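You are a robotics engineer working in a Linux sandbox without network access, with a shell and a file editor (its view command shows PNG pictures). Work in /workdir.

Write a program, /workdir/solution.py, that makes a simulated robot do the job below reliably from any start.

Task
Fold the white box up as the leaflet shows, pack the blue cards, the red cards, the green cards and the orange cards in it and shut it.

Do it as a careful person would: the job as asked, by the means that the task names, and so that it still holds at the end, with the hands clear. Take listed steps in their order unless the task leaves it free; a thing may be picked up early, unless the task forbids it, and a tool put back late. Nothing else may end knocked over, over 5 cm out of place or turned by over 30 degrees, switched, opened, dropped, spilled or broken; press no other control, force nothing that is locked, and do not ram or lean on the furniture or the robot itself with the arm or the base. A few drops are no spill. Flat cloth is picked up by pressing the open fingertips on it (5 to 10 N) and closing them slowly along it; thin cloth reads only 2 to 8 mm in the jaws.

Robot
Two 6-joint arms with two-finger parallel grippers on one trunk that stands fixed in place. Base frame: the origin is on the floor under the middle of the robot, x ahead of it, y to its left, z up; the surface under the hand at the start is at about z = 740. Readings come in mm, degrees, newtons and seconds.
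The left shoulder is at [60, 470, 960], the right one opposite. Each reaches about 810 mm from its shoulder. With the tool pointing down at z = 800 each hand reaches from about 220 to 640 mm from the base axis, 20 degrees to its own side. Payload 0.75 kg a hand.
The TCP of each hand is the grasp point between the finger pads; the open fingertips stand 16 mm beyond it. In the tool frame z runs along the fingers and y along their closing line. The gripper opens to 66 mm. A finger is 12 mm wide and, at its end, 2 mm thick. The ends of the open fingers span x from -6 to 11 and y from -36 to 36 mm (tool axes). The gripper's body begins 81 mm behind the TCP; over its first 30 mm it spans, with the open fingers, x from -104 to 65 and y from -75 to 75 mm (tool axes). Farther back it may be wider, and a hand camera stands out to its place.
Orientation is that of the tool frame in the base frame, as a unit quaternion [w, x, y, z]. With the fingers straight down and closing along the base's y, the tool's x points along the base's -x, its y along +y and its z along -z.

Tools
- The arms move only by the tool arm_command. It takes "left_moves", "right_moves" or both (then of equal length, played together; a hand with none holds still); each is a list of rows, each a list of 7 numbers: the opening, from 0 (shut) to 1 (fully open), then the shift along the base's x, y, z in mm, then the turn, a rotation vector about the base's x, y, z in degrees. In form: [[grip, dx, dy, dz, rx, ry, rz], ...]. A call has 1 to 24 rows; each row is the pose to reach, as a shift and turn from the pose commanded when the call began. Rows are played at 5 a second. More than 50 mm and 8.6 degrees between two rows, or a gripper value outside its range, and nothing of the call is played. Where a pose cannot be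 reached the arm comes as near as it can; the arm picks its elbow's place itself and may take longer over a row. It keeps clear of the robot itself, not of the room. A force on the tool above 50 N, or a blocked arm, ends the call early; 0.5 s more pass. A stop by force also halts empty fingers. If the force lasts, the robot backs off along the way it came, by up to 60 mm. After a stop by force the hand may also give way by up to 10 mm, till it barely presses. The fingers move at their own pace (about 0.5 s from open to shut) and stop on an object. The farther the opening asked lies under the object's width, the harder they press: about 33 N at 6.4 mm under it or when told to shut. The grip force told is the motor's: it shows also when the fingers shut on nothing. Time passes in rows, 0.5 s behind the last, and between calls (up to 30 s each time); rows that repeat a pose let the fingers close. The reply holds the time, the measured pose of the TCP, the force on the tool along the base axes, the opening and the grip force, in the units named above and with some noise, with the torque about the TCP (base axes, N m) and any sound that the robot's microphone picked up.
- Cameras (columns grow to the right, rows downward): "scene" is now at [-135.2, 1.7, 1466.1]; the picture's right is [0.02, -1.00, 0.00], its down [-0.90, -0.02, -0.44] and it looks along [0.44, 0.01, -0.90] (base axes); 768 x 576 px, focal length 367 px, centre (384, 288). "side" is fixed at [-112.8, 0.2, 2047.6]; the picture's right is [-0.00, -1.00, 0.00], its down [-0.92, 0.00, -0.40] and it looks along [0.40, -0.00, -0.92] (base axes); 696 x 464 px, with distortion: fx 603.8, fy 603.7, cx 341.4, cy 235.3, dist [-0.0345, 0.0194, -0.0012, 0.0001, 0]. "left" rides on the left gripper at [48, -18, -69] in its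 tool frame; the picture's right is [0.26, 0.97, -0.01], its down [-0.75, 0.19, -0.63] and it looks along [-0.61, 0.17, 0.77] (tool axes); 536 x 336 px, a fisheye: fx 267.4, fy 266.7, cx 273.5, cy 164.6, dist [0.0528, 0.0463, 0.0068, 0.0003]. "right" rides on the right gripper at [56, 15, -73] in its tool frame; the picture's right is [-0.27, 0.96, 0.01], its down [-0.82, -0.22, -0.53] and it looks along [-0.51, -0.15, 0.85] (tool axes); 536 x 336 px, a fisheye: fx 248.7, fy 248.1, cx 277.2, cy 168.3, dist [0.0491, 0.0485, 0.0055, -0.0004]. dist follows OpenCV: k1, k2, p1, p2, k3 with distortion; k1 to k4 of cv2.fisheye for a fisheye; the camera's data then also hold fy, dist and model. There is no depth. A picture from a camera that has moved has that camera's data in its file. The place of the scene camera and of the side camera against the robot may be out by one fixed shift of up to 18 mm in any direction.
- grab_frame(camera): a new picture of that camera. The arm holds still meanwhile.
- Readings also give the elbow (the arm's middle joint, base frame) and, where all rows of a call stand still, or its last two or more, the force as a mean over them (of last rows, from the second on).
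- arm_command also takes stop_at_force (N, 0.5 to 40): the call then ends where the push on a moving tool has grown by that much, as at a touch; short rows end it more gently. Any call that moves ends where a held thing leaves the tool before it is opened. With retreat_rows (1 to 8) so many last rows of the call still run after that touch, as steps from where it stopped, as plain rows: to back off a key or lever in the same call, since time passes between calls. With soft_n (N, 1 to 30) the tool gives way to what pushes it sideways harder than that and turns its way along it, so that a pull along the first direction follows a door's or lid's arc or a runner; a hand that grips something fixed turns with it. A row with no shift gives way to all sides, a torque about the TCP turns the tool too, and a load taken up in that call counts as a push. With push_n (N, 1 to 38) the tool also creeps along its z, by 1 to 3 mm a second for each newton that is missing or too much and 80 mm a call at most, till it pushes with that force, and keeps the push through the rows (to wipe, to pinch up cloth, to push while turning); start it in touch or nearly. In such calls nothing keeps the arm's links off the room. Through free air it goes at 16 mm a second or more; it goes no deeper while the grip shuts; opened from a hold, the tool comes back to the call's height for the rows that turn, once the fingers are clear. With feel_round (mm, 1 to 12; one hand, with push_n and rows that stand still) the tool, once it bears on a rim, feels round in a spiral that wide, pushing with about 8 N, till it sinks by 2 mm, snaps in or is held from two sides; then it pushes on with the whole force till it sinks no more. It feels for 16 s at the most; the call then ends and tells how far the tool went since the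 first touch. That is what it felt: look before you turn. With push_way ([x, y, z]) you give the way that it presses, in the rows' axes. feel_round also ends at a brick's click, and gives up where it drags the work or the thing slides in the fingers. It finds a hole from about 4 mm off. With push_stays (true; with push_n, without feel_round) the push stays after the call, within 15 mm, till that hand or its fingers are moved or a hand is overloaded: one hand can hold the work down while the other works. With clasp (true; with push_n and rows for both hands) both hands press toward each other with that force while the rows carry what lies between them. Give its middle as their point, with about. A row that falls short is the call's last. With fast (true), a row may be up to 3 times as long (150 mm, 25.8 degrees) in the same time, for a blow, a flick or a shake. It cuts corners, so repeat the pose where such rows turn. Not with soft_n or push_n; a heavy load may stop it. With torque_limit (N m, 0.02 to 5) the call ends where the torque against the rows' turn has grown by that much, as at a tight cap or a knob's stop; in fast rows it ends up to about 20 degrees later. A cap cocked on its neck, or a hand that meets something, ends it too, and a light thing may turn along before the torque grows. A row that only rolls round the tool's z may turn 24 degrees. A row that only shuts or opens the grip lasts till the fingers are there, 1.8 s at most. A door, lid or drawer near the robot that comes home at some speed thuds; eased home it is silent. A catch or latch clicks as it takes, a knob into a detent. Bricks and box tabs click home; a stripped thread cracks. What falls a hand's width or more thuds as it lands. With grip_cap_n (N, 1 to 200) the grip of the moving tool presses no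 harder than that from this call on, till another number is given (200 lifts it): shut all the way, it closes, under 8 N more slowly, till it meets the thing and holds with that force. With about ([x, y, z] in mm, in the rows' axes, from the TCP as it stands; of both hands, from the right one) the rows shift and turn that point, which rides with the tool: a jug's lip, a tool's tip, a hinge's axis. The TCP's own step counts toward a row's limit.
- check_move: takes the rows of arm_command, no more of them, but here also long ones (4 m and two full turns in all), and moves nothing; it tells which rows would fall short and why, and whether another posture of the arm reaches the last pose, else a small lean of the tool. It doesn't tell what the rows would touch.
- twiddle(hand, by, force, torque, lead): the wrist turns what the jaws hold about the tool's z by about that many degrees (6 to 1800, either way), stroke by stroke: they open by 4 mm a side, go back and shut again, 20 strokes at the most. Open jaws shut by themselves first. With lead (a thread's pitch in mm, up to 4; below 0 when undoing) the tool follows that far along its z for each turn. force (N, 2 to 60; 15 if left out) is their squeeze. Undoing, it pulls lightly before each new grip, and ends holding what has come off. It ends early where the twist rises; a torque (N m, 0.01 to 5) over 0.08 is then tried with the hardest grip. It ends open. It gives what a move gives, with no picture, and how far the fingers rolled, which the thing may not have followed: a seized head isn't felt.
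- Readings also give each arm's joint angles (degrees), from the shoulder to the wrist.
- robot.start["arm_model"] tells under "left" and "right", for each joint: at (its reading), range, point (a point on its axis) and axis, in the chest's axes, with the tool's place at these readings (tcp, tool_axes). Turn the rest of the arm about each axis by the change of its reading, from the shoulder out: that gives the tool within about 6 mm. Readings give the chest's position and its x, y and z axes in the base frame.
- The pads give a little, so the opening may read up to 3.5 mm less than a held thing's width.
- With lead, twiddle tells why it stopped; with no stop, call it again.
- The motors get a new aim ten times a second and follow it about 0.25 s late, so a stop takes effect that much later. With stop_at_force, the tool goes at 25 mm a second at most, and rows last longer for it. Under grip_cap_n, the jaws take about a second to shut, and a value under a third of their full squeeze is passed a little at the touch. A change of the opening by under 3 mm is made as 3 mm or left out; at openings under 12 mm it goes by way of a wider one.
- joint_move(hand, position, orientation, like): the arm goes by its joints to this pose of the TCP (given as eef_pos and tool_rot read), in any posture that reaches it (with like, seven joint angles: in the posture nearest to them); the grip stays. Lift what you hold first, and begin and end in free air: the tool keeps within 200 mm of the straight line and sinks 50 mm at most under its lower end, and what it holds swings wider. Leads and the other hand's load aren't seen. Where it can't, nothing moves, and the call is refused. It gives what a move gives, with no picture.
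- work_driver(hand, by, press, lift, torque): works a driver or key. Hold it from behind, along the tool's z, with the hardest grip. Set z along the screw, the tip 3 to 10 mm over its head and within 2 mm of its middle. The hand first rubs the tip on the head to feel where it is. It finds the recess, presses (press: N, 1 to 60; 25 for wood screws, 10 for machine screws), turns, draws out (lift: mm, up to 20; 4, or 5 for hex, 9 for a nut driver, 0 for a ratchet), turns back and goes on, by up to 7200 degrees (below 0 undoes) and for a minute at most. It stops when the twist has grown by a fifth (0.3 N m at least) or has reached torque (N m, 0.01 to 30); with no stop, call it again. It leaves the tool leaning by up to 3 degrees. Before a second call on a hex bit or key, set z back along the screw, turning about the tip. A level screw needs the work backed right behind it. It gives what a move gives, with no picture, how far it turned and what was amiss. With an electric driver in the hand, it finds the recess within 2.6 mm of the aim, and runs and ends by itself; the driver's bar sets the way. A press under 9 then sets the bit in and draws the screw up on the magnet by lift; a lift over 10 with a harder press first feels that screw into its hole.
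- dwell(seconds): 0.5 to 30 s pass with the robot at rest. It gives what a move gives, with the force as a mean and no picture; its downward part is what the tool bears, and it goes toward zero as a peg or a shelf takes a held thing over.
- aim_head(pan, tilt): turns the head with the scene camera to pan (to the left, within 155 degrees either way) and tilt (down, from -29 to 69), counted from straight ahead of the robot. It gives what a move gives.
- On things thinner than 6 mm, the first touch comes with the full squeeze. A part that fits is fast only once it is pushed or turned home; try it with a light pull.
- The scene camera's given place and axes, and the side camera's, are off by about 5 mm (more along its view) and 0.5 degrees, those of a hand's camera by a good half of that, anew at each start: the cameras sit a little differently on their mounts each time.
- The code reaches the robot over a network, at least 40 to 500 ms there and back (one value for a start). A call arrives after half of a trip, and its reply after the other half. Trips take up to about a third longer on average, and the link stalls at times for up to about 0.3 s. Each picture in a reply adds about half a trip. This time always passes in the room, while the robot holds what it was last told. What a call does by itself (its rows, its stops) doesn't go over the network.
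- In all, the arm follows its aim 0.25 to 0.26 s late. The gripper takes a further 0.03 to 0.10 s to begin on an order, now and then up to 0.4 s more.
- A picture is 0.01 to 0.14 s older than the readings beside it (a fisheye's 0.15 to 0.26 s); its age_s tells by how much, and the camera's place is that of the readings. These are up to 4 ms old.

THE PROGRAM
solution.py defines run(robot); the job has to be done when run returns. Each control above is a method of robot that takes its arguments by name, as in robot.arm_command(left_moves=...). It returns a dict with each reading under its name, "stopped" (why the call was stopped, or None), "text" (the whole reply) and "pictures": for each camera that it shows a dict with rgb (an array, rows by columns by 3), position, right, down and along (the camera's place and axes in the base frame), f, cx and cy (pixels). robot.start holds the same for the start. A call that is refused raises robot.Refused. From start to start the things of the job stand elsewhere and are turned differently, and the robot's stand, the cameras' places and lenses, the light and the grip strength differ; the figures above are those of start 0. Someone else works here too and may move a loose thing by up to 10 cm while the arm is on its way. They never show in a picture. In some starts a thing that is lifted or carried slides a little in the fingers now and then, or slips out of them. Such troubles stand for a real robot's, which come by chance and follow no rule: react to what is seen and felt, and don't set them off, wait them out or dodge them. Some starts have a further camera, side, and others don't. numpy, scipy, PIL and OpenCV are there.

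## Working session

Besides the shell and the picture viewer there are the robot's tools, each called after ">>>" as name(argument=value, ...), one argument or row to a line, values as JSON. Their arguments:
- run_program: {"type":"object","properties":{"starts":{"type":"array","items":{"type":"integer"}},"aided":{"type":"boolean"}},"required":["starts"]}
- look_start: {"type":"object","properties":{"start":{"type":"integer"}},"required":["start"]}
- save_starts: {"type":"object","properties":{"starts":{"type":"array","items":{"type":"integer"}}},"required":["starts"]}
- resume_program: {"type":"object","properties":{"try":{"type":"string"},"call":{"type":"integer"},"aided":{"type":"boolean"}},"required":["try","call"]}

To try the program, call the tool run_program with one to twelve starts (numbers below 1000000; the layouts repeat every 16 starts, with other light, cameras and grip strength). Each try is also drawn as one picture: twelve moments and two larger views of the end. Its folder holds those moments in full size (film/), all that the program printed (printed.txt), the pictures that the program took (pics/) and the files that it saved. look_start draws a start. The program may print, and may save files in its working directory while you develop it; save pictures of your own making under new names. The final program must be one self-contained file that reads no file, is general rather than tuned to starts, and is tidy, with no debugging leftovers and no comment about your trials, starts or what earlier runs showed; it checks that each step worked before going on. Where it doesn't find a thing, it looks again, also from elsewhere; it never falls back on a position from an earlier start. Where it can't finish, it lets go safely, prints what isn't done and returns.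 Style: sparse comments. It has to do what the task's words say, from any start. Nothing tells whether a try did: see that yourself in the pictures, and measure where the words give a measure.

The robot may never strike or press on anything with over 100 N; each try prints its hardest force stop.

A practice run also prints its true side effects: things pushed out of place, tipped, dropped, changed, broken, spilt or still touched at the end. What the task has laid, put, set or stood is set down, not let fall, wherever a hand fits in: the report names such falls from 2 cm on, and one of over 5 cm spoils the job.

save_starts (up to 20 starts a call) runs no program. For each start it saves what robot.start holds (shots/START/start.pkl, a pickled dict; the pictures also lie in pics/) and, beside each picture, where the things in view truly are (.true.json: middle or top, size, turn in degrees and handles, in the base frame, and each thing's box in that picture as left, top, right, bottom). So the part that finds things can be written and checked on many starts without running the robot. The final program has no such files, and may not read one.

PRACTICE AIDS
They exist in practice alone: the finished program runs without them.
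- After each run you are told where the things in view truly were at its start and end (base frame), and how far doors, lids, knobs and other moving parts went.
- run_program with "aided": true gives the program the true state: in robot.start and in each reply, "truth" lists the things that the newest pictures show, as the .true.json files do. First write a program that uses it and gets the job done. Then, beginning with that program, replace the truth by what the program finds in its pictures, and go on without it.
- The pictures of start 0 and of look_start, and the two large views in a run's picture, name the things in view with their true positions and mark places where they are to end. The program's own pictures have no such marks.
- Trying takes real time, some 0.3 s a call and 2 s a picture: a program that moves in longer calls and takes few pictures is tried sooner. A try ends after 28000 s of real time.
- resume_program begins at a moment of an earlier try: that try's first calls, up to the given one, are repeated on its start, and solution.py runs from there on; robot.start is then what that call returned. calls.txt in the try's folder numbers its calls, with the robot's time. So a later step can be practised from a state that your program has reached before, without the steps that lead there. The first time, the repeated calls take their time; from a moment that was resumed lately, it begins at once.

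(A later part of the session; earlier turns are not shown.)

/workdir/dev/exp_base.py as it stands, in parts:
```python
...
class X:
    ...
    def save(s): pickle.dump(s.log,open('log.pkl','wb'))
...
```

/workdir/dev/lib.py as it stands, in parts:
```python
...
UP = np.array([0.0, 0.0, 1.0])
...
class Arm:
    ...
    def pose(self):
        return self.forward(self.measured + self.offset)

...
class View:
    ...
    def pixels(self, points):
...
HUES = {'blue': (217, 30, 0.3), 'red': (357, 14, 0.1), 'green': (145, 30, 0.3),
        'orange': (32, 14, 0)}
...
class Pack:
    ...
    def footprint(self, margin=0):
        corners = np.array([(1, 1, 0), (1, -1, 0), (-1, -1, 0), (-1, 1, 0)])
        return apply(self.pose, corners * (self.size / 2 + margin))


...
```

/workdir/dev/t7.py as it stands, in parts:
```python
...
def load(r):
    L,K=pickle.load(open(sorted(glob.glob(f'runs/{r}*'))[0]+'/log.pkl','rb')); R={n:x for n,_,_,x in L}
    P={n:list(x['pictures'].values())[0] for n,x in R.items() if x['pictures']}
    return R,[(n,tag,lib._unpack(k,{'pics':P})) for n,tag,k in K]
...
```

```bash
cd /workdir; cat dev/hook.py; cat build; cat dry | head -80; cat smoke
```

```text
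import pickle, base64, zlib, traceback
np.set_printoptions(precision=1, suppress=True, linewidth=220)
_LOG = open('log.txt', 'w')
_S = dict(n=0, truth={}, log=[])
def DBG(*a):
    print(_S['n'], *[round(float(x), 1) if isinstance(x, (float, np.floating)) else x for x in a], file=_LOG, flush=True)
_SHORT = lambda n: n.replace('white box ', '').replace('right ', 'R').replace('left ', 'L').replace('front ear', 'fe').replace('back ear', 'be').replace('lid wing', 'wing').replace(' wall', '').replace('wall ', '').replace('lid flap', 'flap')
def TRUTH():
    t = _S['truth']
    if 'white box' not in t: return ''
    b = t['white box']
    now = np.r_[b['centre'], b['yaw'], b['tilt']]; moved = abs(now - _LAST.get('@', 0)).max() > 1.5
    if moved: _LAST['@'] = now
    return '| ' + (_I(now) + ' ') * int(moved) + ' '.join('%s=%.0f' % (_SHORT(k), v['now']) for k, v in sorted(t.items()) if 'now' in v and _changed(k, v['now']))
def SHOW(job, tag, arm, finger=0):
    Bi = inv(job.box.pose); tip = TIP + [0, finger * np.sign(np.linalg.det(Bi)) * arm.gap / 2, 0]
    a, b = apply(Bi @ arm.aim.pose, tip), apply(Bi @ arm.pose, tip)
    DBG(tag, _I(b), 'd' + _I(b - a), 'F' + _I(Bi[:3, :3] @ _S['r'][arm.hand + '_ft_force']), 'g%.1f' % arm.gap, TRUTH())
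class _Spy:
    def __init__(s, robot): s._r = robot; s.Refused = robot.Refused; s.start = robot.start; s._see(robot.start)
    def _see(s, r):
        if 'truth' in r: _S['truth'].update({x['name']: x for x in r['truth']})
        if 'left_eef_pos' in r: _S['r'] = r
    def __getattr__(s, name):
        f = getattr(s._r, name)
        def g(**kw):
            r = f(**kw); _S['n'] += 1; s._see(r)
            for p in r['pictures'].values(): p['n'] = _S['n']
            _S['log'].append((_S['n'], name, kw, r))
            ex = [l[:260] for l in r['text'].split('\n') if not l.startswith(('left_', 'right_', 'chest', 'head pan', 'time:', 'left joints', 'right joints', 'taken', 'every row', 'stops so far', 'stopped in'))]
            if ex or r['stopped']: DBG('  !!', (r['stopped'] or '')[:90], ex)
            return r
        return g
_KEEP = []
def KEEP(tag, **kw): _KEEP.append((_S['n'], tag, pickle.loads(pickle.dumps(_pack({**kw, 'truth': _S['truth']}, {})))))
def _pack(o, memo):
    if type(o).__name__ in globals() and type(o) is globals()[type(o).__name__] and hasattr(o, '__dict__'):
        if isinstance(o, _Spy): return ('@spy',)
        if isinstance(o, View): return ('@view', o.data.get('n'), o.pose, o.pivot, o.doubt)
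        if id(o) in memo: return ('@ref', id(o))
        memo[id(o)] = 1
        return ('@obj', id(o), type(o).__name__, _pack(o.__dict__, memo))
    if isinstance(o, dict): return {k: _pack(v, memo) for k, v in o.items()}
    if isinstance(o, list): return [_pack(v, memo) for v in o]
    return o
def _unpack(o, memo):
    if isinstance(o, tuple) and o and isinstance(o[0], str) and o[0][0] == '@':
        if o[0] == '@spy': return memo['spy']
        if o[0] == '@ref': return memo[o[1]]
        if o[0] == '@view':
            if 'pics' not in memo: return None
            v = View(memo['pics'][o[1]]); v.pose, v.pivot, v.doubt = o[2:]; return v
        x = memo[o[1]] = object.__new__(globals()[o[2]]); x.__dict__.update(_unpack(o[3], memo)); return x
    if isinstance(o, dict): return {k: _unpack(v, memo) for k, v in o.items()}
    if isinstance(o, list): return [_unpack(v, memo) for v in o]
    return o
def SLUG(n): return n.replace('folding the ', '').replace('packing the ', '').replace(' cards', '').split(' the ')[0].replace(' ', '')
def CKPT(job, name):
    name = SLUG(name)
    DBG('== CKPT', name, 't=%d' % _S['r']['time'], TRUTH())
    pickle.dump((_S['n'], _pack(job, {})), open('ck_%s.pkl' % name, 'wb'))
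def PIC(job, *cams):
    for c in cams: KEEP('pic', view=job.rig.view(c if isinstance(c, str) else c.hand), box=job.box)
    pass
Aim.twist = 0
def run(robot):
    spy = _Spy(robot)
    try:
        if RESUME:
            _S['n'], st = pickle.loads(zlib.decompress(base64.b64decode(RESUME[1])))
            job = _unpack(st, {'spy': spy})
        else: job = Job(spy)
        main(job, RESUME and RESUME[0])
    except Exception:
        DBG(' '.join(l.strip() for l in traceback.format_exc().split('\n') if '^^' not in l).replace('File "solution.py",', '')[-500:]); print('EXC')
    finally:
        pickle.dump((_S['log'], _KEEP), open('log.pkl', 'wb'))
_TN = {'far side': 'right side', 'near side': 'left side', 'front': 'front wall', 'top': 'wall top', 'inner': 'inner wall', 'back': 'back wall', 'lid': 'lid', 'flap': 'lid flap', 'far wing': 'right lid wing', 'near wing': 'left lid wing',
       'far front ear': 'right front ear', 'near front ear': 'left front ear', 'far back ear': 'right back ear', 'near back ear': 'left back ear'}
def TANG(job):
    sw = (lambda n: n) if np.linalg.det(job.box.pose) > 0 else (lambda n: n.replace('right', '#').replace('left', 'right').replace('#', 'left'))
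    return {k: _S['truth']['white box ' + sw(v)] for k, v in _TN.items() if 'white box ' + sw(v) in _S['truth']}
def TPOSE(job):
    t = _S['truth']['white box']
    return frame([*t['centre'][:2], 0], rot(UP * wrap(t['yaw'], 180)))
def CHEAT(job, cam='scene'):
    PIC(job, cam); now = TPOSE(job)
    if not hasattr(job, '_t0'): job._t0 = inv(now) @ job.box.pose
    job.box = Box(now @ job._t0, {**job.box.angles, **{k: v['now'] for k, v in TANG(job).items()}})
_LAST = {}
def _changed(k, v):
    if abs(_LAST.get(k, 0) - v) < 1.5: return False
    _LAST[k] = v; return True
def _I(v): return '(' + ' '.join('%d' % round(x) for x in v) + ')'
def ERR(job):
    if 'white box' not in _S['truth']: return ' '.join('%s=%d' % (''.join(w[0] for w in k.split()) if ' ' in k else k, v) for k, v in job.box.angles.items() if _changed('v' + k, v / 3))
    T = TPOSE(job); d = np.r_[job.box.pose[:2, 3] - T[:2, 3], 0]
    if not hasattr(job, '_d0'): job._d0 = d
    bad = ['%s%+d' % (''.join(w[0] for w in k.split()) if ' ' in k else k, job.box.angles[k] - v['now']) for k, v in TANG(job).items() if abs(job.box.angles[k] - v['now']) > 6]
    return 'err %.1f %.1f y%.1f ' % (*(d - job._d0)[:2], wrap(heading(job.box.pose[:, 0]) - heading(T[:, 0]))) + ' '.join(bad) + TRUTH()
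def PERR(job, c, p):
    t = _S['truth'].get(c + ' cards')
    if not t: return '%s%s s%.1f' % (c[0], _I([*p.place[:2], heading(p.pose[:, 0])]), p.score)
    size = sorted(t['size']); yaw = t['yaw'] + 90 * (t['size'][1] > t['size'][0])
    return '%s%s s%.1f' % (c[0], _I([*(p.place - job._d0 - t['centre'])[:2], wrap(heading(p.pose[:, 0]) - yaw, 180), p.size[1] - size[1]]), p.score)
#!/usr/bin/env python3
# ./build            -> final solution.py (debug lines stripped)
# ./build e3 [RUN:ckpt] -> dev build with dev/hook.py and dev/e3.py (main(job, resumed)); prints try/call to resume
import sys,glob,re,zlib,base64,pickle,os
os.chdir('/workdir')
src=''.join(open(f).read() for f in sorted(glob.glob('src/*.py')))
open('dev/lib.py','w').write(src+open('dev/hook.py').read().replace("open('log.txt', 'w')","__import__('sys').stdout"))
if len(sys.argv)==1:
    src=''.join(l for l in src.splitlines(True) if not re.match(r'\s*(DBG|SHOW|CKPT|PIC|KEEP)\(',l))
else:
    res=None
    if len(sys.argv)>2:
        r,c=sys.argv[2].split(':'); d=sorted(glob.glob(f'runs/{r}' if '_' in r else f'runs/{r}_*'))[-1]; b=open(f'{d}/ck_{c}.pkl','rb').read()
        res=(c,base64.b64encode(zlib.compress(b)).decode()); print('resume',d,'call',pickle.loads(b)[0])
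    src+=open('dev/hook.py').read()+'RESUME = %r\n'%(res,)+'UNTIL = %r\nTRIES = %s\n'%(os.environ.get('UNTIL'),os.environ.get('TRIES',3))+open('dev/prim.py').read()+open(f'dev/{sys.argv[1]}.py').read()
compile(src,'solution.py','exec')
open('solution.py','w').write(src)
#!/usr/bin/env python3
# kinematic dry run of the dev build: prints calls with tight reach/limits/clearance
import sys,os,pickle,inspect,numpy as np
os.chdir('/tmp'); G={'__name__':'sol'}; exec(compile(open('/workdir/solution.py').read(),'solution.py','exec'),G); globals().update({k:v for k,v in G.items() if k[:2]!='__'})
from scipy.spatial import cKDTree
def boxpts(x,y,z):
    g=np.array(np.meshgrid(*[np.linspace(a,b,2+int(abs(b-a)/14)) for a,b in (x,y,z)])).reshape(3,-1).T
    return g[((g==g.min(0))|(g==g.max(0))).any(1)]
BODY=np.vstack([boxpts((-30,50),(-68,68),(-111,-81)),boxpts((-35,35),(-36,36),(-235,-111)),boxpts((-104,-30),(-25,25),(-135,-75))])
def cloud(arm,pose,gap):
    f=[[3.2+sx*(5+.21*d),s*(gap/2+t*(2+.45*d)),16-d] for d in range(0,81,10) for s in(1,-1) for sx in(1,-1) for t in(0,1)]
    c=np.array([52,-17*arm.side,-71])+boxpts((-13,13),(-13,13),(-13,13))
    return apply(pose,np.vstack([f,c,BODY]))
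NF=72
class R0: start=pickle.load(open('/workdir/shots/0/start.pkl','rb'))
job=Job(R0); rig=job.rig; M=int(os.environ.get('MIRROR',1)); job.box=Box(frame((430,-60*M,742),np.diag([1,M,1.])))
job.lid_arm,job.front_arm=[rig.arms[h] for h in HANDS[::M]]; job.table_edge=(0,float(os.environ.get('EDGE',250)))
rec={h:[] for h in HANDS}; order=Arm.order
def o2(s,aim):
    p=order(s,aim); rec[s.hand].append((aim,p,s.q)); return p
Arm.order=o2
class Fake:
    t=0;n=0;Refused=KeyError
    def arm_command(s,**kw):
        n=max(map(len,rec.values())); s.t+=n*.2+.8; s.n+=1; w=dict(reach=0,lim=999,trunk=999,hands=999,low=999,j5=999,row=0)
        for h in HANDS:
            if h+'_moves' in kw:
                m=np.diff(np.array([[0]*7]+kw[h+'_moves']),axis=0); w['row']=max(w['row'],norm(m[:,1:4],axis=1).max())
        for k in range(n):
            C=[]
            for h,a in rig.arms.items():
                aim,p,q=rec[h][k] if rec[h] else (a.aim,a.command,a.q); C.append((cloud(a,aim.pose,aim.gap),cloud(a,p,aim.gap)))
                if not rec[h]: continue
                w['reach']=max(w['reach'],*[norm(apply(x,[0,0,-200])-a.points[1]) for x in(p,aim.pose)])
                w['lim']=min(w['lim'],(q-a.limits[:,0])[[0,1,3,4,5]].min(),(a.limits[:,1]-q).min()); w['j5hi']=max(w.get('j5hi',0),q[4]); w['j5']=min(w['j5'],q[4])
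                w['trunk']=min(w['trunk'],*[np.maximum(c[:,0]-187,c[:,2]-860).min() for c in C[-1]]); w['low']=min(w['low'],C[-1][0][NF:,2].min()-job.box.pose[2,3])
            w['hands']=min(w['hands'],*[cKDTree(C[0][j]).query(C[1][j])[0].min() for j in(0,1)])
        bad={k:int(v) for k,v in w.items() if {'reach':v>578,'lim':v<8,'trunk':v<10,'hands':v<18,'low':v<30,'j5':v<15,'j5hi':v>118,'row':v>47}[k]}
        if bad or len(sys.argv)>1: print(s.n,[h[0] for h in HANDS if rec[h]],STEP[0],'>'.join('%s:%d'%(f.function,f.lineno-f.frame.f_code.co_firstlineno) for f in inspect.stack()[4:-5][::-1]),bad)
        for r in rec.values(): r.clear()
        return dict(stopped=None,text='')
    def __getattr__(s,n): return lambda **k:dict(stopped=None,text='')
rig.robot=Fake()
def take(r):
    for a in rig.arms.values(): a.measured=a.q-a.offset; a.gap=a.aim.gap or (54 if any(f.function=='carry_pack' for f in inspect.stack(0)) else 8)
    return r
rig.take=take
import collections; G["_S"]["r"]=collections.defaultdict(float)
for k in 'DBG SHOW CKPT PIC KEEP CHEAT'.split(): G[k]=lambda *a,**k:None
G['DRY']=True; G['ERR']=G['PERR']=lambda *a:''; STEP=['']
G['expect']=lambda c,m:(None if c or 'reach' not in m else print('!!',m))
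def look(s,*c): A=s.front_arm,s.lid_arm; s.withdraw(*A); s.move({a:[s.post(a,0),s.post(a)] for a in A})
def fp(s):
    s.park()
    if not s.packs: s.packs={c:Pack(frame((x,y,742),rot(UP*a)),1) for c,(x,y,a) in zip(HUES,eval(os.environ.get('PACKS','(296,-354,15),(373,264,-36),(515,-391,20),(445,348,-11)')))}
ins=Job.insist
def insist(s,w,act,chk,*a,**k): STEP[0]=SLUG(w); ins(s,w,act,chk and (lambda *a:(chk(*a),True)[1]),*a,**k)
Job.is_packed=lambda s,c:s.park(); Job.look=look; Job.confirm=Job.locate=lambda s:None; Job.find_packs=fp; Job.inspect=lambda *a:True; Job.insist=insist; job.park(); RESUME=('finding',)
if 'dry_patch' in G: G['dry_patch'](job)
main(job,RESUME[0]); print('dry ok: %d moves, %d s'%(rig.robot.n,rig.robot.t))
#!/usr/bin/env python3
# replays a run's calibration, then runs every step with stale pictures and no checks: catches crashes only
import sys,os,pickle,numpy as np
os.chdir('/tmp'); G={'__name__':'sol'}; exec(compile(open('/workdir/solution.py').read(),'solution.py','exec'),G)
L=pickle.load(open('/workdir/runs/040_start16/log.pkl','rb'))[0]; P={c:r for _,_,_,r in L for c in r['pictures']}
class R:
    start=pickle.load(open('/workdir/shots/16/start.pkl','rb')); Refused=KeyError; n=0
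    def __getattr__(s,name):
        def f(**kw):
            s.n+=1
            if s.n<=len(L) and L[s.n-1][1]==name and L[s.n-1][2].get('camera')==kw.get('camera'): return L[s.n-1][3]
            return P[kw['camera']] if name=='grab_frame' else L[-2][3]
        return f
def ex(c,m):
    if not c and 'reach of' in m: raise G['Trouble'](m)
G['expect']=ex; _sc=G['shows_colour']; G['shows_colour']=lambda *a:(_sc(*a),1)[1]
def sb(s,x,y,*a): s.box=G['Box'](G['frame']((x,y,741)),s.box.angles)
G['Job'].slide_box=sb; ins=G['Job'].insist
def insist(s,*a,**k):
    try: ins(s,*a,tries=1)
    except G['Unfinished']: pass
G['Job'].insist=insist
G['run'](R())
if '_LOG' in G: print(open('/tmp/log.txt').read()[-int(sys.argv[1] if sys.argv[1:] else 500):])
```

```bash
cd /workdir && for s in 10 9 3 15 14; do echo "== $s"; grep -E 'packs|grasp|inspect|TROUBLE|AGAIN|down |shut |set |lies|colour|CKPT (lay|flap|blue|red|green|orange)' runs/053_start$s/log.txt | cut -c1-190; done
```

```text
== 10
36 packs b(-10 -4 3 -3) s1.8 r(2 6 -2 -3) s1.5 g(-4 -5 -1 -3) s1.6 o(1 4 0 1) s1.3
36 grasp red 0 110.0 0.0 0
38 inspect 182 r(4 1 0 0) s1.6
40 down (-18 -319 3) d(-1 0 0) F(1 0 2) g65.9 | 
41 shut (-17 -319 3) d(-1 0 0) F(3 1 7) g53.6 | 
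47 set (-20 -314 3) d(1 0 0) F(-1 -2 4) g53.6 | 
64 packs b(-10 -4 3 -3) s1.8 r(6 2 -1 -3) s1.6 g(-2 -5 -1 -3) s1.6 o(0 4 0 1) s1.3
78 packs b(-10 -4 3 -3) s1.8 r(6 2 -1 -3) s1.6 g(-3 -4 -1 -3) s1.6 o(1 4 0 1) s1.3
92 packs b(-10 -4 3 -3) s1.8 r(6 2 -1 -3) s1.6 g(-4 -5 -1 -3) s1.6 o(1 4 0 1) s1.4
104 TROUBLE laying the box ready the box did not slide | 
106 AGAIN laying the box ready
108 packs b(-10 -4 3 -3) s1.8 r(6 2 -1 -3) s1.6 g(-2 -7 -1 -3) s1.6 o(0 4 0 1) s1.3
120 == CKPT laying t=271 | 
238 packs b(-10 -4 3 -3) s1.8 r(6 2 -1 -3) s1.6 g(-2 -5 -1 -3) s1.6 o(1 4 0 1) s1.3
238 grasp red 0 0.0 0.0 0
240 inspect 178 r(4 0 0 0) s1.5
242 down (-16 -258 3) d(0 0 -1) F(1 0 2) g64.4 | 
243 shut (-16 -258 2) d(-1 -1 -1) F(2 0 3) g53.6 | 
249 set (-15 -298 2) d(0 -1 -1) F(0 -1 3) g53.6 | 
366 packs b(-10 -4 3 -3) s1.8 r(6 6 5 -3) s1.5 g(-2 -5 -1 -3) s1.6 o(1 4 0 1) s1.3
427 == CKPT flap t=999 | 
429 packs b(-10 -4 3 -3) s1.8 r(6 6 5 -3) s1.5 g(-2 -5 -1 -3) s1.6 o(1 4 0 1) s1.4
445 packs b(-10 -4 3 -3) s1.8 r(6 6 5 -3) s1.5 g(-4 -6 -1 -3) s1.6 o(1 4 0 1) s1.3
445 grasp blue 32.5 0.0 89.5 20
447 inspect 204 b(-5 -3 1 0) s1.8
450 down (-97 494 9) d(0 0 0) F(-4 0 3) g63.5 | 
451 shut (-97 494 9) d(1 0 0) F(-2 0 2) g53.6 | 
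458 set (-39 -3 15) d(1 -1 6) F(-2 3 10) g53.6 | 
462 colour 195 12
462 lies b(-1 -2 0 1) s0.0
462 == CKPT blue t=1075 | 
464 packs r(6 6 5 -3) s1.5 g(-4 -5 -1 -3) s1.6 o(0 4 0 1) s1.3
464 grasp red 40.1 5.0 -90.5 20
466 inspect 159 r(6 -1 -1 0) s1.4
471 down (-1 -347 4) d(-1 0 0) F(1 0 1) g64.4 | 
472 shut (0 -347 4) d(-1 0 -1) F(-1 -1 0) g0.0 | 
472 TROUBLE packing the red cards the red cards are not between the fingers | 
476 AGAIN packing the red cards
478 packs r(7 6 6 -3) s1.4 g(-4 -5 -1 -3) s1.6 o(1 4 0 1) s1.3
478 grasp red 40.0 5.0 -90.5 20
480 inspect 160 r(6 0 0 0) s1.4
485 down (8 -427 4) d(-3 1 0) F(-2 0 3) g65.5 | 
486 shut (8 -427 3) d(-3 1 -1) F(1 -1 4) g53.6 | 
491 set (40 1 8) d(0 -1 -2) F(0 0 4) g53.6 | 
495 colour 14 23
495 lies r(-1 4 1 1) s0.0
495 == CKPT red t=1136 | 
497 packs g(-4 -5 -1 -3) s1.6 o(1 4 0 1) s1.3
497 grasp green 57.6 -20.0 89.3 25
499 inspect 195 g(-4 -4 0 0) s1.6
504 down (-86 406 9) d(-2 0 0) F(-3 1 2) g64.4 | 
505 shut (-86 405 8) d(-2 0 -1) F(-2 1 3) g53.6 | 
512 set (40 -2 26) d(0 1 -2) F(-1 -1 4) g53.6 | 
516 colour 101 11
516 lies g(0 -6 0 1) s0.0
516 == CKPT green t=1176 | 
518 packs o(1 4 0 1) s1.3
518 grasp orange 53.0 145.0 -90.5 20
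521 inspect 187 o(4 4 1 0) s1.7
526 down (237 -278 7) d(1 -2 1) F(-8 -4 2) g64.4 | 
527 shut (238 -276 8) d(2 0 1) F(-9 -4 1) g53.6 | 
532 set (-41 2 26) d(-1 0 -1) F(1 2 6) g53.6 | 
536 colour 26 30
536 lies o(0 1 0 1) s0.0
536 == CKPT orange t=1220 | 
567 shut (-1 -55 52) d(-1 -1 -3) F(0 -1 4) g60.2 | inner=95 lid=92 flap=88 top=85
== 9
36 packs b(-2 4 2 0) s1.9 r(-3 -3 1 0) s1.5 g(-2 -2 -1 0) s1.5 o(-1 4 -3 0) s2.0
36 grasp red 0 90.0 0.0 0
38 inspect 194 r(0 -3 0 -1) s1.7
41 down (7 395 8) d(-1 0 0) F(1 -1 2) g65.9 | 
42 shut (8 395 7) d(-1 0 0) F(2 0 6) g54.6 | 
46 set (10 422 8) d(-1 1 0) F(0 0 8) g54.6 | 
49 grasp green 0 50.0 0.0 0
51 inspect 210 g(1 -1 0 -1) s1.8
56 down (-101 365 8) d(0 0 1) F(0 0 2) g65.5 | 
57 shut (-101 365 8) d(0 0 1) F(-1 -1 1) g0.0 | 
57 TROUBLE laying the box ready the green cards are not between the fingers | 
59 AGAIN laying the box ready
61 packs b(-2 4 2 0) s1.9 r(-4 -2 0 0) s1.5 g(-3 -2 1 0) s1.7 o(-2 3 2 0) s2.0
85 == CKPT laying t=142 | 
204 packs b(-2 4 2 0) s1.9 r(-2 -2 0 0) s1.5 g(-3 -4 1 0) s1.7 o(-2 3 2 0) s2.0
204 grasp blue 0 15.0 0.0 0
206 inspect 203 b(1 1 0 -1) s1.8
211 down (48 -274 4) d(1 1 1) F(2 0 1) g63.8 | 
212 shut (47 -275 4) d(1 0 1) F(-1 0 2) g54.6 | 
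216 set (46 -297 4) d(0 0 1) F(-1 0 9) g54.6 | 
219 grasp orange 5 70.0 0.0 5
221 inspect 215 o(1 0 0 0) s1.8
224 down (-117 -267 3) d(-1 0 0) F(0 -1 1) g65.5 | 
225 shut (-118 -267 3) d(-1 0 0) F(1 0 4) g54.6 | 
231 set (-117 -298 3) d(-2 0 0) F(0 0 7) g54.6 | 
388 packs b(-1 3 0 0) s2.0 r(-2 -2 0 0) s1.5 g(-3 -4 1 0) s1.7 o(-1 2 -1 0) s1.9
432 AGAIN folding the near wing
462 AGAIN folding the near wing
== 3
36 packs b(1 2 1 -3) s2.0 r(6 1 1 -3) s2.1 g(-8 -2 3 -3) s1.7 o(-7 10 -1 -7) s1.5
36 grasp orange 26.6 15.0 0.0 -20
38 inspect 134 o(-1 0 0 0) s1.5
40 down (245 230 9) d(0 0 1) F(-5 5 3) g65.9 | 
41 shut (245 229 9) d(1 -1 1) F(-6 5 3) g56.8 | 
47 set (263 307 10) d(1 0 2) F(-3 2 6) g56.8 | 
64 packs b(1 2 1 -3) s2.0 r(6 2 1 -3) s2.2 g(-8 -2 3 -3) s1.7 o(-9 1 0 -3) s1.5
76 == CKPT laying t=128 | 
193 packs b(1 2 1 -3) s2.0 r(5 1 1 -3) s2.1 g(-8 -2 3 -3) s1.7 o(-9 1 0 -3) s1.5
306 packs b(1 2 1 -3) s2.1 r(7 1 1 -3) s2.1 g(-8 0 3 -3) s1.7 o(-9 1 0 -3) s1.5
367 == CKPT flap t=709 | 
369 packs b(1 2 1 -3) s2.1 r(7 2 1 -3) s2.1 g(-8 0 3 -3) s1.7 o(-9 1 0 -3) s1.5
385 packs b(1 2 1 -3) s2.0 r(6 2 1 -3) s2.2 g(-8 -2 3 -3) s1.8 o(-9 1 0 -3) s1.5
385 grasp blue 15.4 0.0 -90.4 15
387 inspect 240 b(3 -1 0 -2) s2.2
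389 down (-64 -327 5) d(-2 -1 0) F(-4 -1 3) g64.4 | 
390 shut (-63 -326 5) d(-1 0 0) F(-2 -2 3) g56.8 | 
396 set (-41 2 10) d(-1 0 1) F(1 1 8) g56.8 | 
400 colour 201 27
400 lies b(0 3 1 0) s0.0
400 == CKPT blue t=767 | 
402 packs r(6 1 1 -3) s2.1 g(-8 -1 -2 -3) s1.8 o(-9 1 0 -3) s1.5
402 grasp red 43.7 140.0 -90.3 20
405 inspect 68 r(62 -64 -5 -8) s0.7
405 TROUBLE packing the red cards the red cards were moved | 
409 AGAIN packing the red cards
411 packs r(5 1 2 -3) s2.1 g(-8 -1 -2 -3) s1.8 o(-9 1 0 -3) s1.5
411 grasp red 43.7 140.0 -90.4 20
414 inspect 149 r(4 -2 1 -1) s1.4
418 down (99 -268 4) d(0 -3 -2) F(-5 -3 2) g65.0 | 
419 shut (100 -269 4) d(1 -3 -2) F(-5 -1 3) g56.8 | 
425 set (38 3 9) d(-2 0 -1) F(-3 -5 2) g56.8 | 
429 colour 6 41
429 lies r(2 4 2 0) s0.0
429 == CKPT red t=821 | 
431 packs g(-8 -1 -2 -3) s1.8 o(-9 1 0 -3) s1.5
431 grasp green 60.9 5.0 89.7 25
433 inspect 190 g(-4 -3 1 0) s1.7
436 down (-69 401 10) d(1 0 1) F(-4 0 3) g63.6 | 
437 shut (-69 401 9) d(1 0 1) F(0 -1 3) g56.8 | 
441 set (38 -3 30) d(-1 0 0) F(4 -1 6) g56.8 | 
445 colour 142 26
445 lies g(0 0 1 0) s0.0
445 == CKPT green t=848 | 
447 packs o(-9 1 0 -3) s1.5
447 grasp orange 32.7 0.0 -90.4 -20
449 inspect 163 o(-2 -1 1 0) s1.6
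454 down (178 347 9) d(2 0 1) F(-4 2 3) g65.0 | 
455 shut (179 346 9) d(3 0 1) F(-3 1 2) g56.8 | 
462 set (-41 0 28) d(-1 3 -1) F(0 -1 2) g56.8 | 
466 colour 38 41
466 lies o(-1 -9 2 0) s0.0
466 == CKPT orange t=879 | 
496 shut (-3 -55 53) d(-3 -1 -2) F(1 0 3) g60.0 | back=88 lid=93 flap=87 Rbe=90
== 15
36 packs b(6 -2 -1 1) s1.7 r(-1 -2 -3 -3) s1.9 g(-8 1 -2 -3) s1.8 o(-247 -266 -87 1) s1.4
36 grasp blue 0 120.0 0.0 0
38 inspect 81 b(73 -8 -3 4) s0.7
38 TROUBLE laying the box ready the blue cards were moved | 
40 AGAIN laying the box ready
42 packs b(7 0 0 1) s1.8 r(-1 -2 -3 -3) s1.9 g(-8 -1 -2 -3) s1.8 o(-245 -266 -87 1) s1.4
42 grasp blue 5 -60.0 0.0 5
44 inspect 238 b(5 -1 -1 -1) s2.1
48 down (-53 388 7) d(2 -1 0) F(3 0 2) g66.0 | 
49 shut (-53 388 7) d(2 -1 0) F(-2 1 4) g53.0 | 
55 set (-44 408 8) d(2 -1 1) F(1 -1 8) g53.0 | 
58 grasp orange 0 -85.0 0.0 0
60 inspect 115 o(-236 -260 89 -2) s1.1
60 TROUBLE laying the box ready the orange cards were moved | 
62 AGAIN laying the box ready
== 14
36 packs b(0 2 0 -2) s2.0 r(-1 -3 1 -2) s1.6 g(-2 3 1 -2) s1.9 o(1 5 -3 -2) s1.5
36 grasp blue 0 85.0 0.0 0
38 inspect 229 b(2 1 0 1) s1.8
41 down (-66 426 5) d(0 0 -1) F(0 -1 2) g66.0 | 
42 shut (-66 426 5) d(0 0 -1) F(0 -1 6) g52.0 | 
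48 set (-70 449 5) d(-1 1 -1) F(0 2 6) g52.0 | 
65 packs b(4 -2 0 -2) s2.0 r(-1 -3 1 -2) s1.6 g(-2 3 1 -2) s1.9 o(1 5 -3 -2) s1.5
79 packs b(4 -2 0 -2) s2.0 r(-1 -3 1 -2) s1.6 g(-2 3 1 -2) s1.9 o(1 5 -3 -2) s1.5
79 grasp orange 0 30.0 0.0 0
81 inspect 148 o(-1 0 0 0) s1.4
86 down (89 -235 7) d(1 0 2) F(1 1 1) g66.0 | 
87 shut (88 -235 6) d(1 0 2) F(-2 0 5) g52.0 | 
90 set (94 -244 6) d(1 0 1) F(-4 -1 6) g52.0 | 
105 == CKPT laying t=190 | 
151 TROUBLE folding the near side right hand out of reach, approached as far as the arm can: row 2 (row 2: the arm would meet the robot's body; short by 8.0 mm and 1.0 degrees) | (387 -73 74
160 AGAIN folding the near side
162 packs b(4 -2 0 -2) s2.1 r(-1 -3 1 -2) s1.6 g(-2 3 1 -2) s1.9 o(3 2 0 -2) s1.6
312 packs b(4 -2 0 -2) s2.0 r(-1 -3 1 -2) s1.6 g(-2 3 1 -2) s1.9 o(3 2 0 -2) s1.6
454 packs b(4 -2 0 -2) s2.1 r(-8 -5 1 6) s1.6 g(-2 3 1 -2) s1.9 o(3 2 0 -2) s1.6
498 AGAIN folding the near wing
533 == CKPT flap t=1022 | 
535 packs b(4 -2 0 -2) s2.0 r(-1 -3 1 -2) s1.6 g(-2 3 1 -2) s1.9 o(3 2 0 -2) s1.6
551 packs b(4 -1 5 -2) s1.9 r(-1 -3 1 -2) s1.6 g(-2 3 1 -2) s1.9 o(3 2 0 -2) s1.6
551 grasp blue 28.9 5.0 89.5 20
553 inspect 243 b(4 -2 0 1) s2.0
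558 down (-8 375 7) d(0 -1 -1) F(-1 1 1) g64.0 | 
559 shut (-8 375 7) d(0 -1 -1) F(3 -1 5) g52.0 | 
565 set (-40 0 7) d(0 2 -3) F(1 -2 3) g52.0 | 
569 colour 209 21
569 lies b(-1 0 -1 0) s0.0
569 == CKPT blue t=1087 | 
571 packs r(-1 1 1 2) s1.6 g(-2 3 1 -2) s1.9 o(3 2 0 -2) s1.6
571 grasp red 88.7 -140.0 89.4 30
574 inspect 162 r(0 -5 0 1) s1.3
577 down (221 314 7) d(-1 2 -1) F(-5 2 2) g66.0 | 
578 shut (221 314 7) d(0 2 -1) F(-7 5 2) g52.0 | 
579 TROUBLE packing the red cards a place is out of reach of the left arm | 
581 TROUBLE packing the red cards refused: row 1 steps farther than a row can; nothing moved | 
583 AGAIN packing the red cards
585 packs r(-1 -2 0 -2) s1.6 g(-2 3 1 -2) s1.9 o(3 2 0 -2) s1.6
585 grasp red 87.1 -140.0 89.4 30
588 inspect 165 r(0 -6 -1 1) s1.3
593 down (216 313 8) d(-3 1 -1) F(-7 5 4) g66.0 | 
594 shut (217 312 8) d(-2 0 -1) F(-8 5 3) g52.0 | 
595 TROUBLE packing the red cards a place is out of reach of the left arm | 
597 TROUBLE packing the red cards refused: row 1 steps farther than a row can; nothing moved | 
599 AGAIN packing the red cards
```

```bash
cd /workdir && cat dev/t7.py; ls dev; sed -n 1,60p dev/all.py; grep -E '^(4[0-9]|[5-9][0-9]|1[01][0-9]|120) ' runs/053_start10/log.txt | cut -c1-170
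```

```text
import sys,glob; sys.path.insert(0,'dev')
import lib
from lib import *
from PIL import Image
def load(r):
    L,K=pickle.load(open(sorted(glob.glob(f'runs/{r}*'))[0]+'/log.pkl','rb')); R={n:x for n,_,_,x in L}
    P={n:list(x['pictures'].values())[0] for n,x in R.items() if x['pictures']}
    return R,[(n,tag,lib._unpack(k,{'pics':P})) for n,tag,k in K]
def draw(v,box,z,crop=None):
    panel,_,px,nr=outline_in(v,box); o=np.zeros(2,int); im=np.uint8(v.rgb)
    if crop: o=np.int32(v.pixels(apply(box.pose,[0,90,20])))-np.array(crop)//2; im=im[o[1]:o[1]+crop[1],o[0]:o[0]+crop[0]]
    im=cv2.resize(im,None,fx=z,fy=z,interpolation=cv2.INTER_CUBIC); f,sh=find_edges(v,px,nr,3)
    for p,ok,q in zip(px,f,px+nr*sh[:,None]):
        cv2.circle(im,tuple(np.int32((p-o+.5)*z).tolist()),1,(0,0,255),-1)
        if ok: cv2.circle(im,tuple(np.int32((q-o+.5)*z).tolist()),1,(255,0,0),-1)
    return im
if __name__=='__main__':
    R,K=load('032'); K={n:k for n,_,k in K}
    Image.fromarray(draw(K[303]['view'],K[305]['box'],7,(200,130))).save('pics/a.png')
all.py
avg.npy
cam.py
e1.py
e10.py
e11.py
e12.py
e13.py
e14.py
e15.py
e16.py
e17.py
e18.py
e19.py
e2.py
e20.py
e21.py
e22.py
e23.py
e24.py
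e3.py
e4.py
e5.py
e6.py
e7.py
e8.py
e9.py
err.py
err2.py
exp_base.py
fing.py
fits.pkl
fitsag.py
flat.py
hook.py
kin.py
lib.py
prim.py
t1.py
t2.py
t20.py
t21.py
t22.py
t23.py
t24.py
t25.py
t26.py
t27.py
t28.py
t3.py
t4.py
t5.py
t6.py
t7.py
t8.py
t9.py
def main(job, resumed):
    steps = job.steps(); names = [SLUG(s[0]) for s in steps]
    for s in steps[names.index(resumed) + 1 if resumed else 0:]:
        job.insist(*s, tries=TRIES)
        if SLUG(s[0]) == UNTIL: return
    job.park(); DBG('DONE'); print('DONE')
40 down (-18 -319 3) d(-1 0 0) F(1 0 2) g65.9 | 
41 shut (-17 -319 3) d(-1 0 0) F(3 1 7) g53.6 | 
47 set (-20 -314 3) d(1 0 0) F(-1 -2 4) g53.6 | 
62 look [88, 93, 97] err -0.1 -0.1 y0.0 | (454 -34 741 -6 0) 
64 packs b(-10 -4 3 -3) s1.8 r(6 2 -1 -3) s1.6 g(-2 -5 -1 -3) s1.6 o(0 4 0 1) s1.3
76 look [87, 96, 97] err -0.6 -0.5 y0.3 | 
78 packs b(-10 -4 3 -3) s1.8 r(6 2 -1 -3) s1.6 g(-3 -4 -1 -3) s1.6 o(1 4 0 1) s1.3
90 look [86, 97, 97] err 0.3 0.2 y0.9 | (452 -34 741 -8 0) 
92 packs b(-10 -4 3 -3) s1.8 r(6 2 -1 -3) s1.6 g(-4 -5 -1 -3) s1.6 o(1 4 0 1) s1.4
104 look [86, 95, 97] err 0.1 -0.8 y0.3 | (454 -34 741 -8 0) 
104 TROUBLE laying the box ready the box did not slide | 
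106 AGAIN laying the box ready
108 packs b(-10 -4 3 -3) s1.8 r(6 2 -1 -3) s1.6 g(-2 -7 -1 -3) s1.6 o(0 4 0 1) s1.3
120 look [93, 96, 97] err -0.2 -0.5 y0.8 | (422 -79 741 -1 0) 
120 == CKPT laying t=271 | 
```

```bash
cd /workdir && cat > dev/t29.py <<'E'
import sys; sys.path.insert(0,'dev')
from t7 import *
R,K=load('053_start15'); k=[k for n,t,k in K if t=='packs'][0]
v=k['view']; im=np.uint8(v.rgb).copy(); im=cv2.resize(im,None,fx=2,fy=2,interpolation=cv2.INTER_CUBIC)
for c,p in k['packs'].items():
    cv2.polylines(im,[np.int32(v.pixels(p.footprint()+UP*18)*2)],True,(255,0,255),1)
Image.fromarray(im[250:950,200:1400]).save('pics/a.png')
print({n:(t['centre'],t['yaw']) for n,t in k['truth'].items() if 'centre' in t and 'now' not in t})
E
python3 dev/t29.py; ./tr 053_start10 finding 49 105 | cut -c1-200
```

```text
{'white box': ([443.0, -23.0, 744.0], 11.0), 'blue cards': ([389.0, 352.0, 752.0], 121.0), 'red cards': ([663.0, -284.0, 752.0], -17.0), 'green cards': ([408.0, -383.0, 752.0], -88.0), 'orange cards': ([526.0, 308.0, 752.0], 2.0), 'box leaflet': ([748.0, 46.0, 876.0], -89.0)}
49  R(-21 -313 84) g62 F(-1 -1 -5) l(-245 396 227) g66 F(1 -1 -2) | (457 -26 741 -6 0) 
50  R(-164 -400 223) g65 F(2 3 2) L(-245 396 227) g66 F(-1 -1 -3) | 
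51  R(0 -160 69) g65 F(1 0 2) L(1 301 68) g66 F(2 -1 2) | 
53  R(-20 -195 11) g65 F(1 1 3) L(-65 216 13) g66 F(0 1 8) | (454 -41 741 -6 0) 
54  R(-15 -216 8) g65 F(4 4 -4) L(-61 232 12) g65 F(5 -5 1) | (454 -35 741 -6 0) 
55  R(-16 -217 111) g65 F(-1 0 -3) L(-61 243 112) g66 F(-1 0 -4) | 
56  R(-11 -264 162) g65 F(0 0 -3) l(-61 243 112) g66 F(0 1 -4) | 
57  r(-11 -264 162) g65 F(0 0 -4) L(-66 280 161) g66 F(0 0 -4) | 
59  R(-4 -135 160) g65 F(-6 -6 -1) L(-1 293 161) g66 F(-8 3 0) | 
62  R(-1 -215 162) g65 F(6 5 0) L(1 332 162) g66 F(8 -2 -1) | 
63  R(-164 -399 223) g65 F(4 2 2) L(-243 396 227) g66 F(4 -1 2) | 
65  R(-4 -167 67) g65 F(1 0 1) L(-1 293 67) g66 F(1 -1 3) | 
67  R(-20 -196 10) g65 F(1 1 2) L(-65 216 12) g66 F(-2 2 6) | (455 -39 741 -6 0) 
68  R(-15 -216 7) g65 F(5 4 -4) L(-61 233 12) g66 F(6 -4 -1) | (455 -34 741 -7 0) 
69  R(-17 -218 111) g65 F(-1 0 -3) L(-61 242 112) g66 F(0 0 -4) | 
70  R(-11 -263 162) g65 F(1 1 -3) l(-62 242 113) g66 F(-1 0 -4) | 
71  r(-10 -263 163) g65 F(3 2 -2) L(-66 281 161) g66 F(-1 0 -4) | 
73  R(-4 -132 161) g65 F(-4 -4 -1) L(3 294 161) g66 F(-8 2 0) | 
76  R(-3 -213 162) g65 F(5 5 -1) L(5 335 161) g66 F(10 -2 -1) | 
77  R(-164 -400 223) g65 F(4 0 2) L(-245 397 227) g66 F(5 -1 2) | 
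79  R(-5 -167 67) g65 F(1 1 2) L(4 293 68) g66 F(2 0 3) | 
81  R(-20 -195 10) g65 F(0 0 2) L(-64 217 13) g66 F(1 0 7) | (453 -40 741 -7 0) 
82  R(-15 -216 7) g65 F(6 3 -3) L(-61 233 12) g65 F(4 -5 1) | (453 -35 741 -7 0) 
83  R(-17 -217 111) g65 F(-1 -1 -5) L(-62 243 114) g66 F(-1 -1 -5) | 
84  R(-10 -263 163) g65 F(1 0 -3) l(-62 243 114) g66 F(0 0 -4) | 
85  r(-10 -262 163) g65 F(2 1 -2) L(-66 280 161) g66 F(0 -1 -4) | 
87  R(-8 -132 160) g65 F(-6 -7 -1) L(3 294 161) g66 F(-8 3 -1) | 
90  R(-7 -213 161) g65 F(6 5 -1) L(5 333 163) g66 F(9 -3 -1) | 
91  R(-164 -400 222) g65 F(3 1 2) L(-244 396 228) g66 F(5 -2 2) | 
93  R(-8 -167 68) g65 F(1 2 3) L(2 293 69) g66 F(0 -1 2) | 
95  R(-20 -195 11) g65 F(0 2 3) L(-65 217 12) g66 F(0 0 7) | (455 -42 741 -7 0) 
96  R(-16 -217 8) g65 F(5 3 -3) L(-60 233 13) g66 F(5 -6 -1) | (455 -36 741 -8 0) 
97  R(-17 -218 111) g65 F(-1 0 -4) L(-61 242 112) g66 F(-1 0 -4) | (454 -34 741 -8 0) 
98  R(-11 -263 162) g65 F(0 -1 -4) l(-61 242 113) g66 F(0 0 -3) | 
99  r(-11 -263 162) g65 F(-1 0 -3) L(-66 281 161) g66 F(0 0 -4) | 
101  R(-7 -134 160) g65 F(-6 -6 -1) L(8 292 161) g66 F(-9 3 -1) | 
104  R(-8 -214 161) g65 F(5 4 0) L(10 333 162) g66 F(9 -2 0) | 
105  R(-8 -215 161) g65 F(6 6 -1) L(10 333 162) g66 F(9 -3 0) | 
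```

View /workdir/pics/a.png

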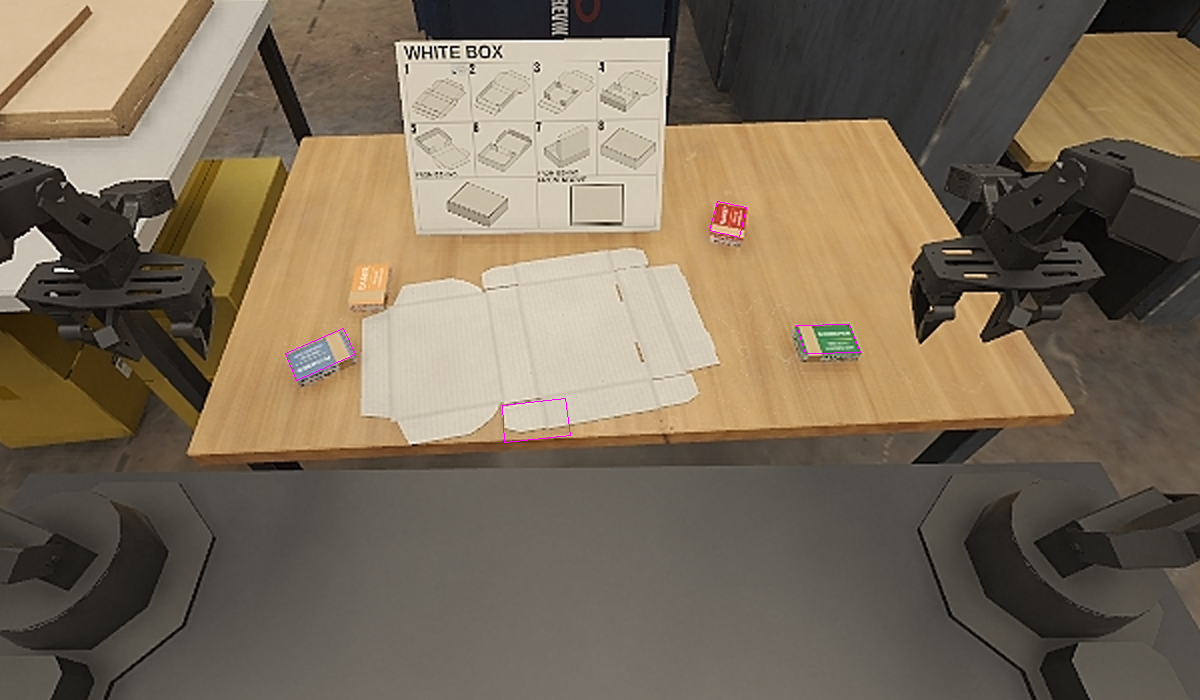

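```bash
cd /workdir; ls shots runs | tr '\n' ' '; echo; grep -l "spot_packs" dev/t*.py; cat dev/t21.py | head -40
```

```text
runs: 002_start0 003_start0 004_start0 004_start12 004_start3 006_start0 007_start0 008_start0 009_start0 010_start0 011_start0 012_start0 013_start0 014_start0 015_start0 016_start0 017_start0 018_start0 019_start0 020_start0 021_start0 022_start0 023_start0 024_start0 025_start0 026_start0 027_start0 028_start0 029_start0 030_start0 031_start0 032_start0 033_start0 034_start0 035_start0 036_start0 037_start0 038_start0 039_start0 040_start1 040_start11 040_start16 040_start4 041_start1 041_start11 041_start16 041_start4 042_start1 042_start11 042_start13 042_start16 042_start2 042_start4 043_start4 044_start4 045_start1 046_start1 047_start1 048_start11 048_start13 048_start16 048_start2 048_start3 048_start5 048_start6 048_start7 049_start2 050_start2 051_start2 052_start2 053_start10 053_start14 053_start15 053_start3 053_start5 053_start6 053_start8 053_start9 054_start6 055_start6 056_start6 057_start6  shots: 0 1 10 1004 11 12 13 14 15 16 2 20 23 3 36 4 5 6 7 8 9 
dev/t5.py
import sys,time; sys.path.insert(0,'dev')
from t7 import *
lib.DBG=lambda *a:None
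from multiprocessing import Pool
def f(s):
    rng=np.random.default_rng(s); R,K=load(f'041_start{s}'); out=[]; N=0; A=[]
    for n,tag,k in K:
        if tag in('look','confirm'):
          for rep in range(2):
            v=k['views'][0] if tag=='look' else k['view']; b=k['box']; p0=v.pose.copy()
            d=rng.normal(size=3)*[1,1,.3]*rng.choice([6,12,25]); J=object.__new__(Job); J.box=Box(nudge(np.r_[d[:2],0,0,0,d[2]],b.pose[:3,3])@b.pose,b.angles)
            class Rg: view=lambda s,c:v
            J.rig=Rg(); J.locate(); e=difference(J.box.pose,b.pose)[[0,1,5]]; N+=1; a=agreement(v,J.box).mean(); v.pose=p0; A.append(agreement(v,b).mean())
            if abs(e).max()>2: out.append((n,tag[0],lib._I(d),lib._I(e),int(100*a),int(100*A[-1])))
    return s,N,np.sort(A)[:8:2].round(2).tolist(),out
for r in Pool(4).map(f,(1,4,11,16)): print(r)
```

```bash
cd /workdir && cat > dev/t30.py <<'E'
# dataset of pack-finding views -> /tmp/packs.pkl
import sys,os; sys.path.insert(0,'dev')
from t7 import *
D=[];I=[]
for d in sorted(glob.glob('runs/0[4-9]*'))+sorted(glob.glob('runs/1*')):
    r=d[5:]
    try: R,K=load(r)
    except Exception as e: continue
    last=None
    for n,t,k in K:
        T={c:k['truth'].get(c+' cards') for c in HUES}
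        if t=='packs' and all(T.values()):
            key=str([T[c]['centre'] for c in HUES])+str(np.round(k['box'].pose[:2,3]/30))
            if key==last: continue
            last=key; D.append((r,n,k['view'].data,k['view'].pose,k['box'].pose,k['box'].angles,k.get('wanted',list(HUES)),k.get('taken',[]),T,k['truth']['white box']['centre']))
        if t=='inspect' and T[k['colour']]:
            I.append((r,n,k['view'].data,k['view'].pose,k['pack'].pose,k['colour'],T[k['colour']],k['box'].pose,k['truth']['white box']['centre']))
pickle.dump((D,I),open('/tmp/packs.pkl','wb')); print(len(D),len(I),sorted({d[0].split('_')[1] for d in D}))
E
python3 dev/t30.py
```

```text
107 91 ['start1', 'start10', 'start11', 'start13', 'start14', 'start15', 'start16', 'start2', 'start3', 'start4', 'start5', 'start6', 'start7', 'start8', 'start9']
```

>>> save_starts(
  starts=[47,63,79,95,111,44,60,45,61,34,50,43,59,39,55,40,41,42,46,38],
)

```text
shots/47: start.pkl, pics/000_scene.true.json, pics/000_right.true.json, pics/000_left.true.json, pics/000_side.true.json
shots/63: start.pkl, pics/000_scene.true.json, pics/000_right.true.json, pics/000_left.true.json, pics/000_side.true.json
shots/79: start.pkl, pics/000_scene.true.json, pics/000_right.true.json, pics/000_left.true.json, pics/000_side.true.json
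shots/95: start.pkl, pics/000_scene.true.json, pics/000_right.true.json, pics/000_left.true.json, pics/000_side.true.json
shots/111: start.pkl, pics/000_scene.true.json, pics/000_right.true.json, pics/000_left.true.json, pics/000_side.true.json
shots/44: start.pkl, pics/000_scene.true.json, pics/000_right.true.json, pics/000_left.true.json, pics/000_side.true.json
shots/60: start.pkl, pics/000_scene.true.json, pics/000_right.true.json, pics/000_left.true.json, pics/000_side.true.json
shots/45: start.pkl, pics/000_scene.true.json, pics/000_right.true.json, pics/000_left.true.json, pics/000_side.true.json
shots/61: start.pkl, pics/000_scene.true.json, pics/000_right.true.json, pics/000_left.true.json, pics/000_side.true.json
shots/34: start.pkl, pics/000_scene.true.json, pics/000_right.true.json, pics/000_left.true.json, pics/000_side.true.json
shots/50: start.pkl, pics/000_scene.true.json, pics/000_right.true.json, pics/000_left.true.json, pics/000_side.true.json
shots/43: start.pkl, pics/000_scene.true.json, pics/000_right.true.json, pics/000_left.true.json, pics/000_side.true.json
shots/59: start.pkl, pics/000_scene.true.json, pics/000_right.true.json, pics/000_left.true.json, pics/000_side.true.json
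shots/39: start.pkl, pics/000_scene.true.json, pics/000_right.true.json, pics/000_left.true.json, pics/000_side.true.json
shots/55: start.pkl, pics/000_scene.true.json, pics/000_right.true.json, pics/000_left.true.json, pics/000_side.true.json
shots/40: start.pkl, pics/000_scene.true.json, pics/000_right.true.json, pics/000_left.true.json, pics/000_side.true.json
shots/41: start.pkl, pics/000_scene.true.json, pics/000_right.true.json, pics/000_left.true.json, pics/000_side.true.json
shots/42: start.pkl, pics/000_scene.true.json, pics/000_right.true.json, pics/000_left.true.json, pics/000_side.true.json
shots/46: start.pkl, pics/000_scene.true.json, pics/000_right.true.json, pics/000_left.true.json, pics/000_side.true.json
shots/38: start.pkl, pics/000_scene.true.json, pics/000_right.true.json, pics/000_left.true.json, pics/000_side.true.json
```

```bash
cd /workdir && cat dev/t5.py | head -30; ls shots/15 shots/15/pics; head -c 600 shots/15/pics/000_scene.true.json
```

```text
import sys,json,time; sys.path.insert(0,'dev')
import lib
from lib import *
out=[]; lib.DBG=lambda *a: out.append(a)
for s in list(range(16))+[16,20,23,36,1004]:
    st=pickle.load(open(f'shots/{s}/start.pkl','rb'))
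    import glob; T={}
    for f in glob.glob(f'shots/{s}/pics/*.true.json'):
        j=json.load(open(f)); T.update({t['name']:t for t in (j if isinstance(j,list) else j['things'])})
    v=View(st['pictures']['scene']); box=find_blank(v)
    if box is None: print(s,'nobox'); continue
    d=box.pose[:2,3]-T['white box']['centre'][:2]; out.clear(); t0=time.time()
    sp=spot_packs(v,box); line='%d '%s
    for (c,(p,sc)),o in zip(sp.items(),out):
        t=T.get(c+' cards')
        if not t: line+='| %s ?? %d'%(c[0],o[3]); continue
        k=fit_pack(v,p,range(0,180,5),24,2,[.93,1,1.07])
        line+='| %s %2d/%2d e%3d fit%3d y%3d s%.1f '%(c[0],o[3],o[4],norm(p[:2]-d-t['centre'][:2]),norm(k.place[:2]-d-t['centre'][:2]),wrap(heading(k.pose[:,0])-t['yaw'],180),k.score)
    print(line,'%.1fs'%(time.time()-t0))
shots/15:
pics
start.pkl

shots/15/pics:
000_left.json
000_left.png
000_left.true.json
000_right.json
000_right.png
000_right.true.json
000_scene.json
000_scene.png
000_scene.true.json
000_side.json
000_side.png
000_side.true.json
{"time_s": 0.0, "things": [{"name": "white box", "centre": [443.0, -23.0, 744.0], "size": [213.0, 163.0, 3.0], "yaw": 11.0, "tilt": 0, "foot_top_z": [743.0, 746.0], "box": [367, 313, 434, 379]}, {"name": "blue cards", "centre": [389.0, 352.0, 752.0], "size": [83.0, 54.0, 18.0], "yaw": 121.0, "tilt": 0, "foot_top_z": [743.0, 761.0], "box": [249, 341, 284, 370]}, {"name": "white box inside", "top": [442.0, -22.0, 746.0], "size": [186.0, 126.0], "yaw": 11.0}, {"name": "red cards", "centre": [663.0, -284.0, 752.0], "size": [83.0, 54.0, 18.0], "yaw": -17.0, "tilt": 0, "foot_top_z": [743.0, 761.0], 
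```

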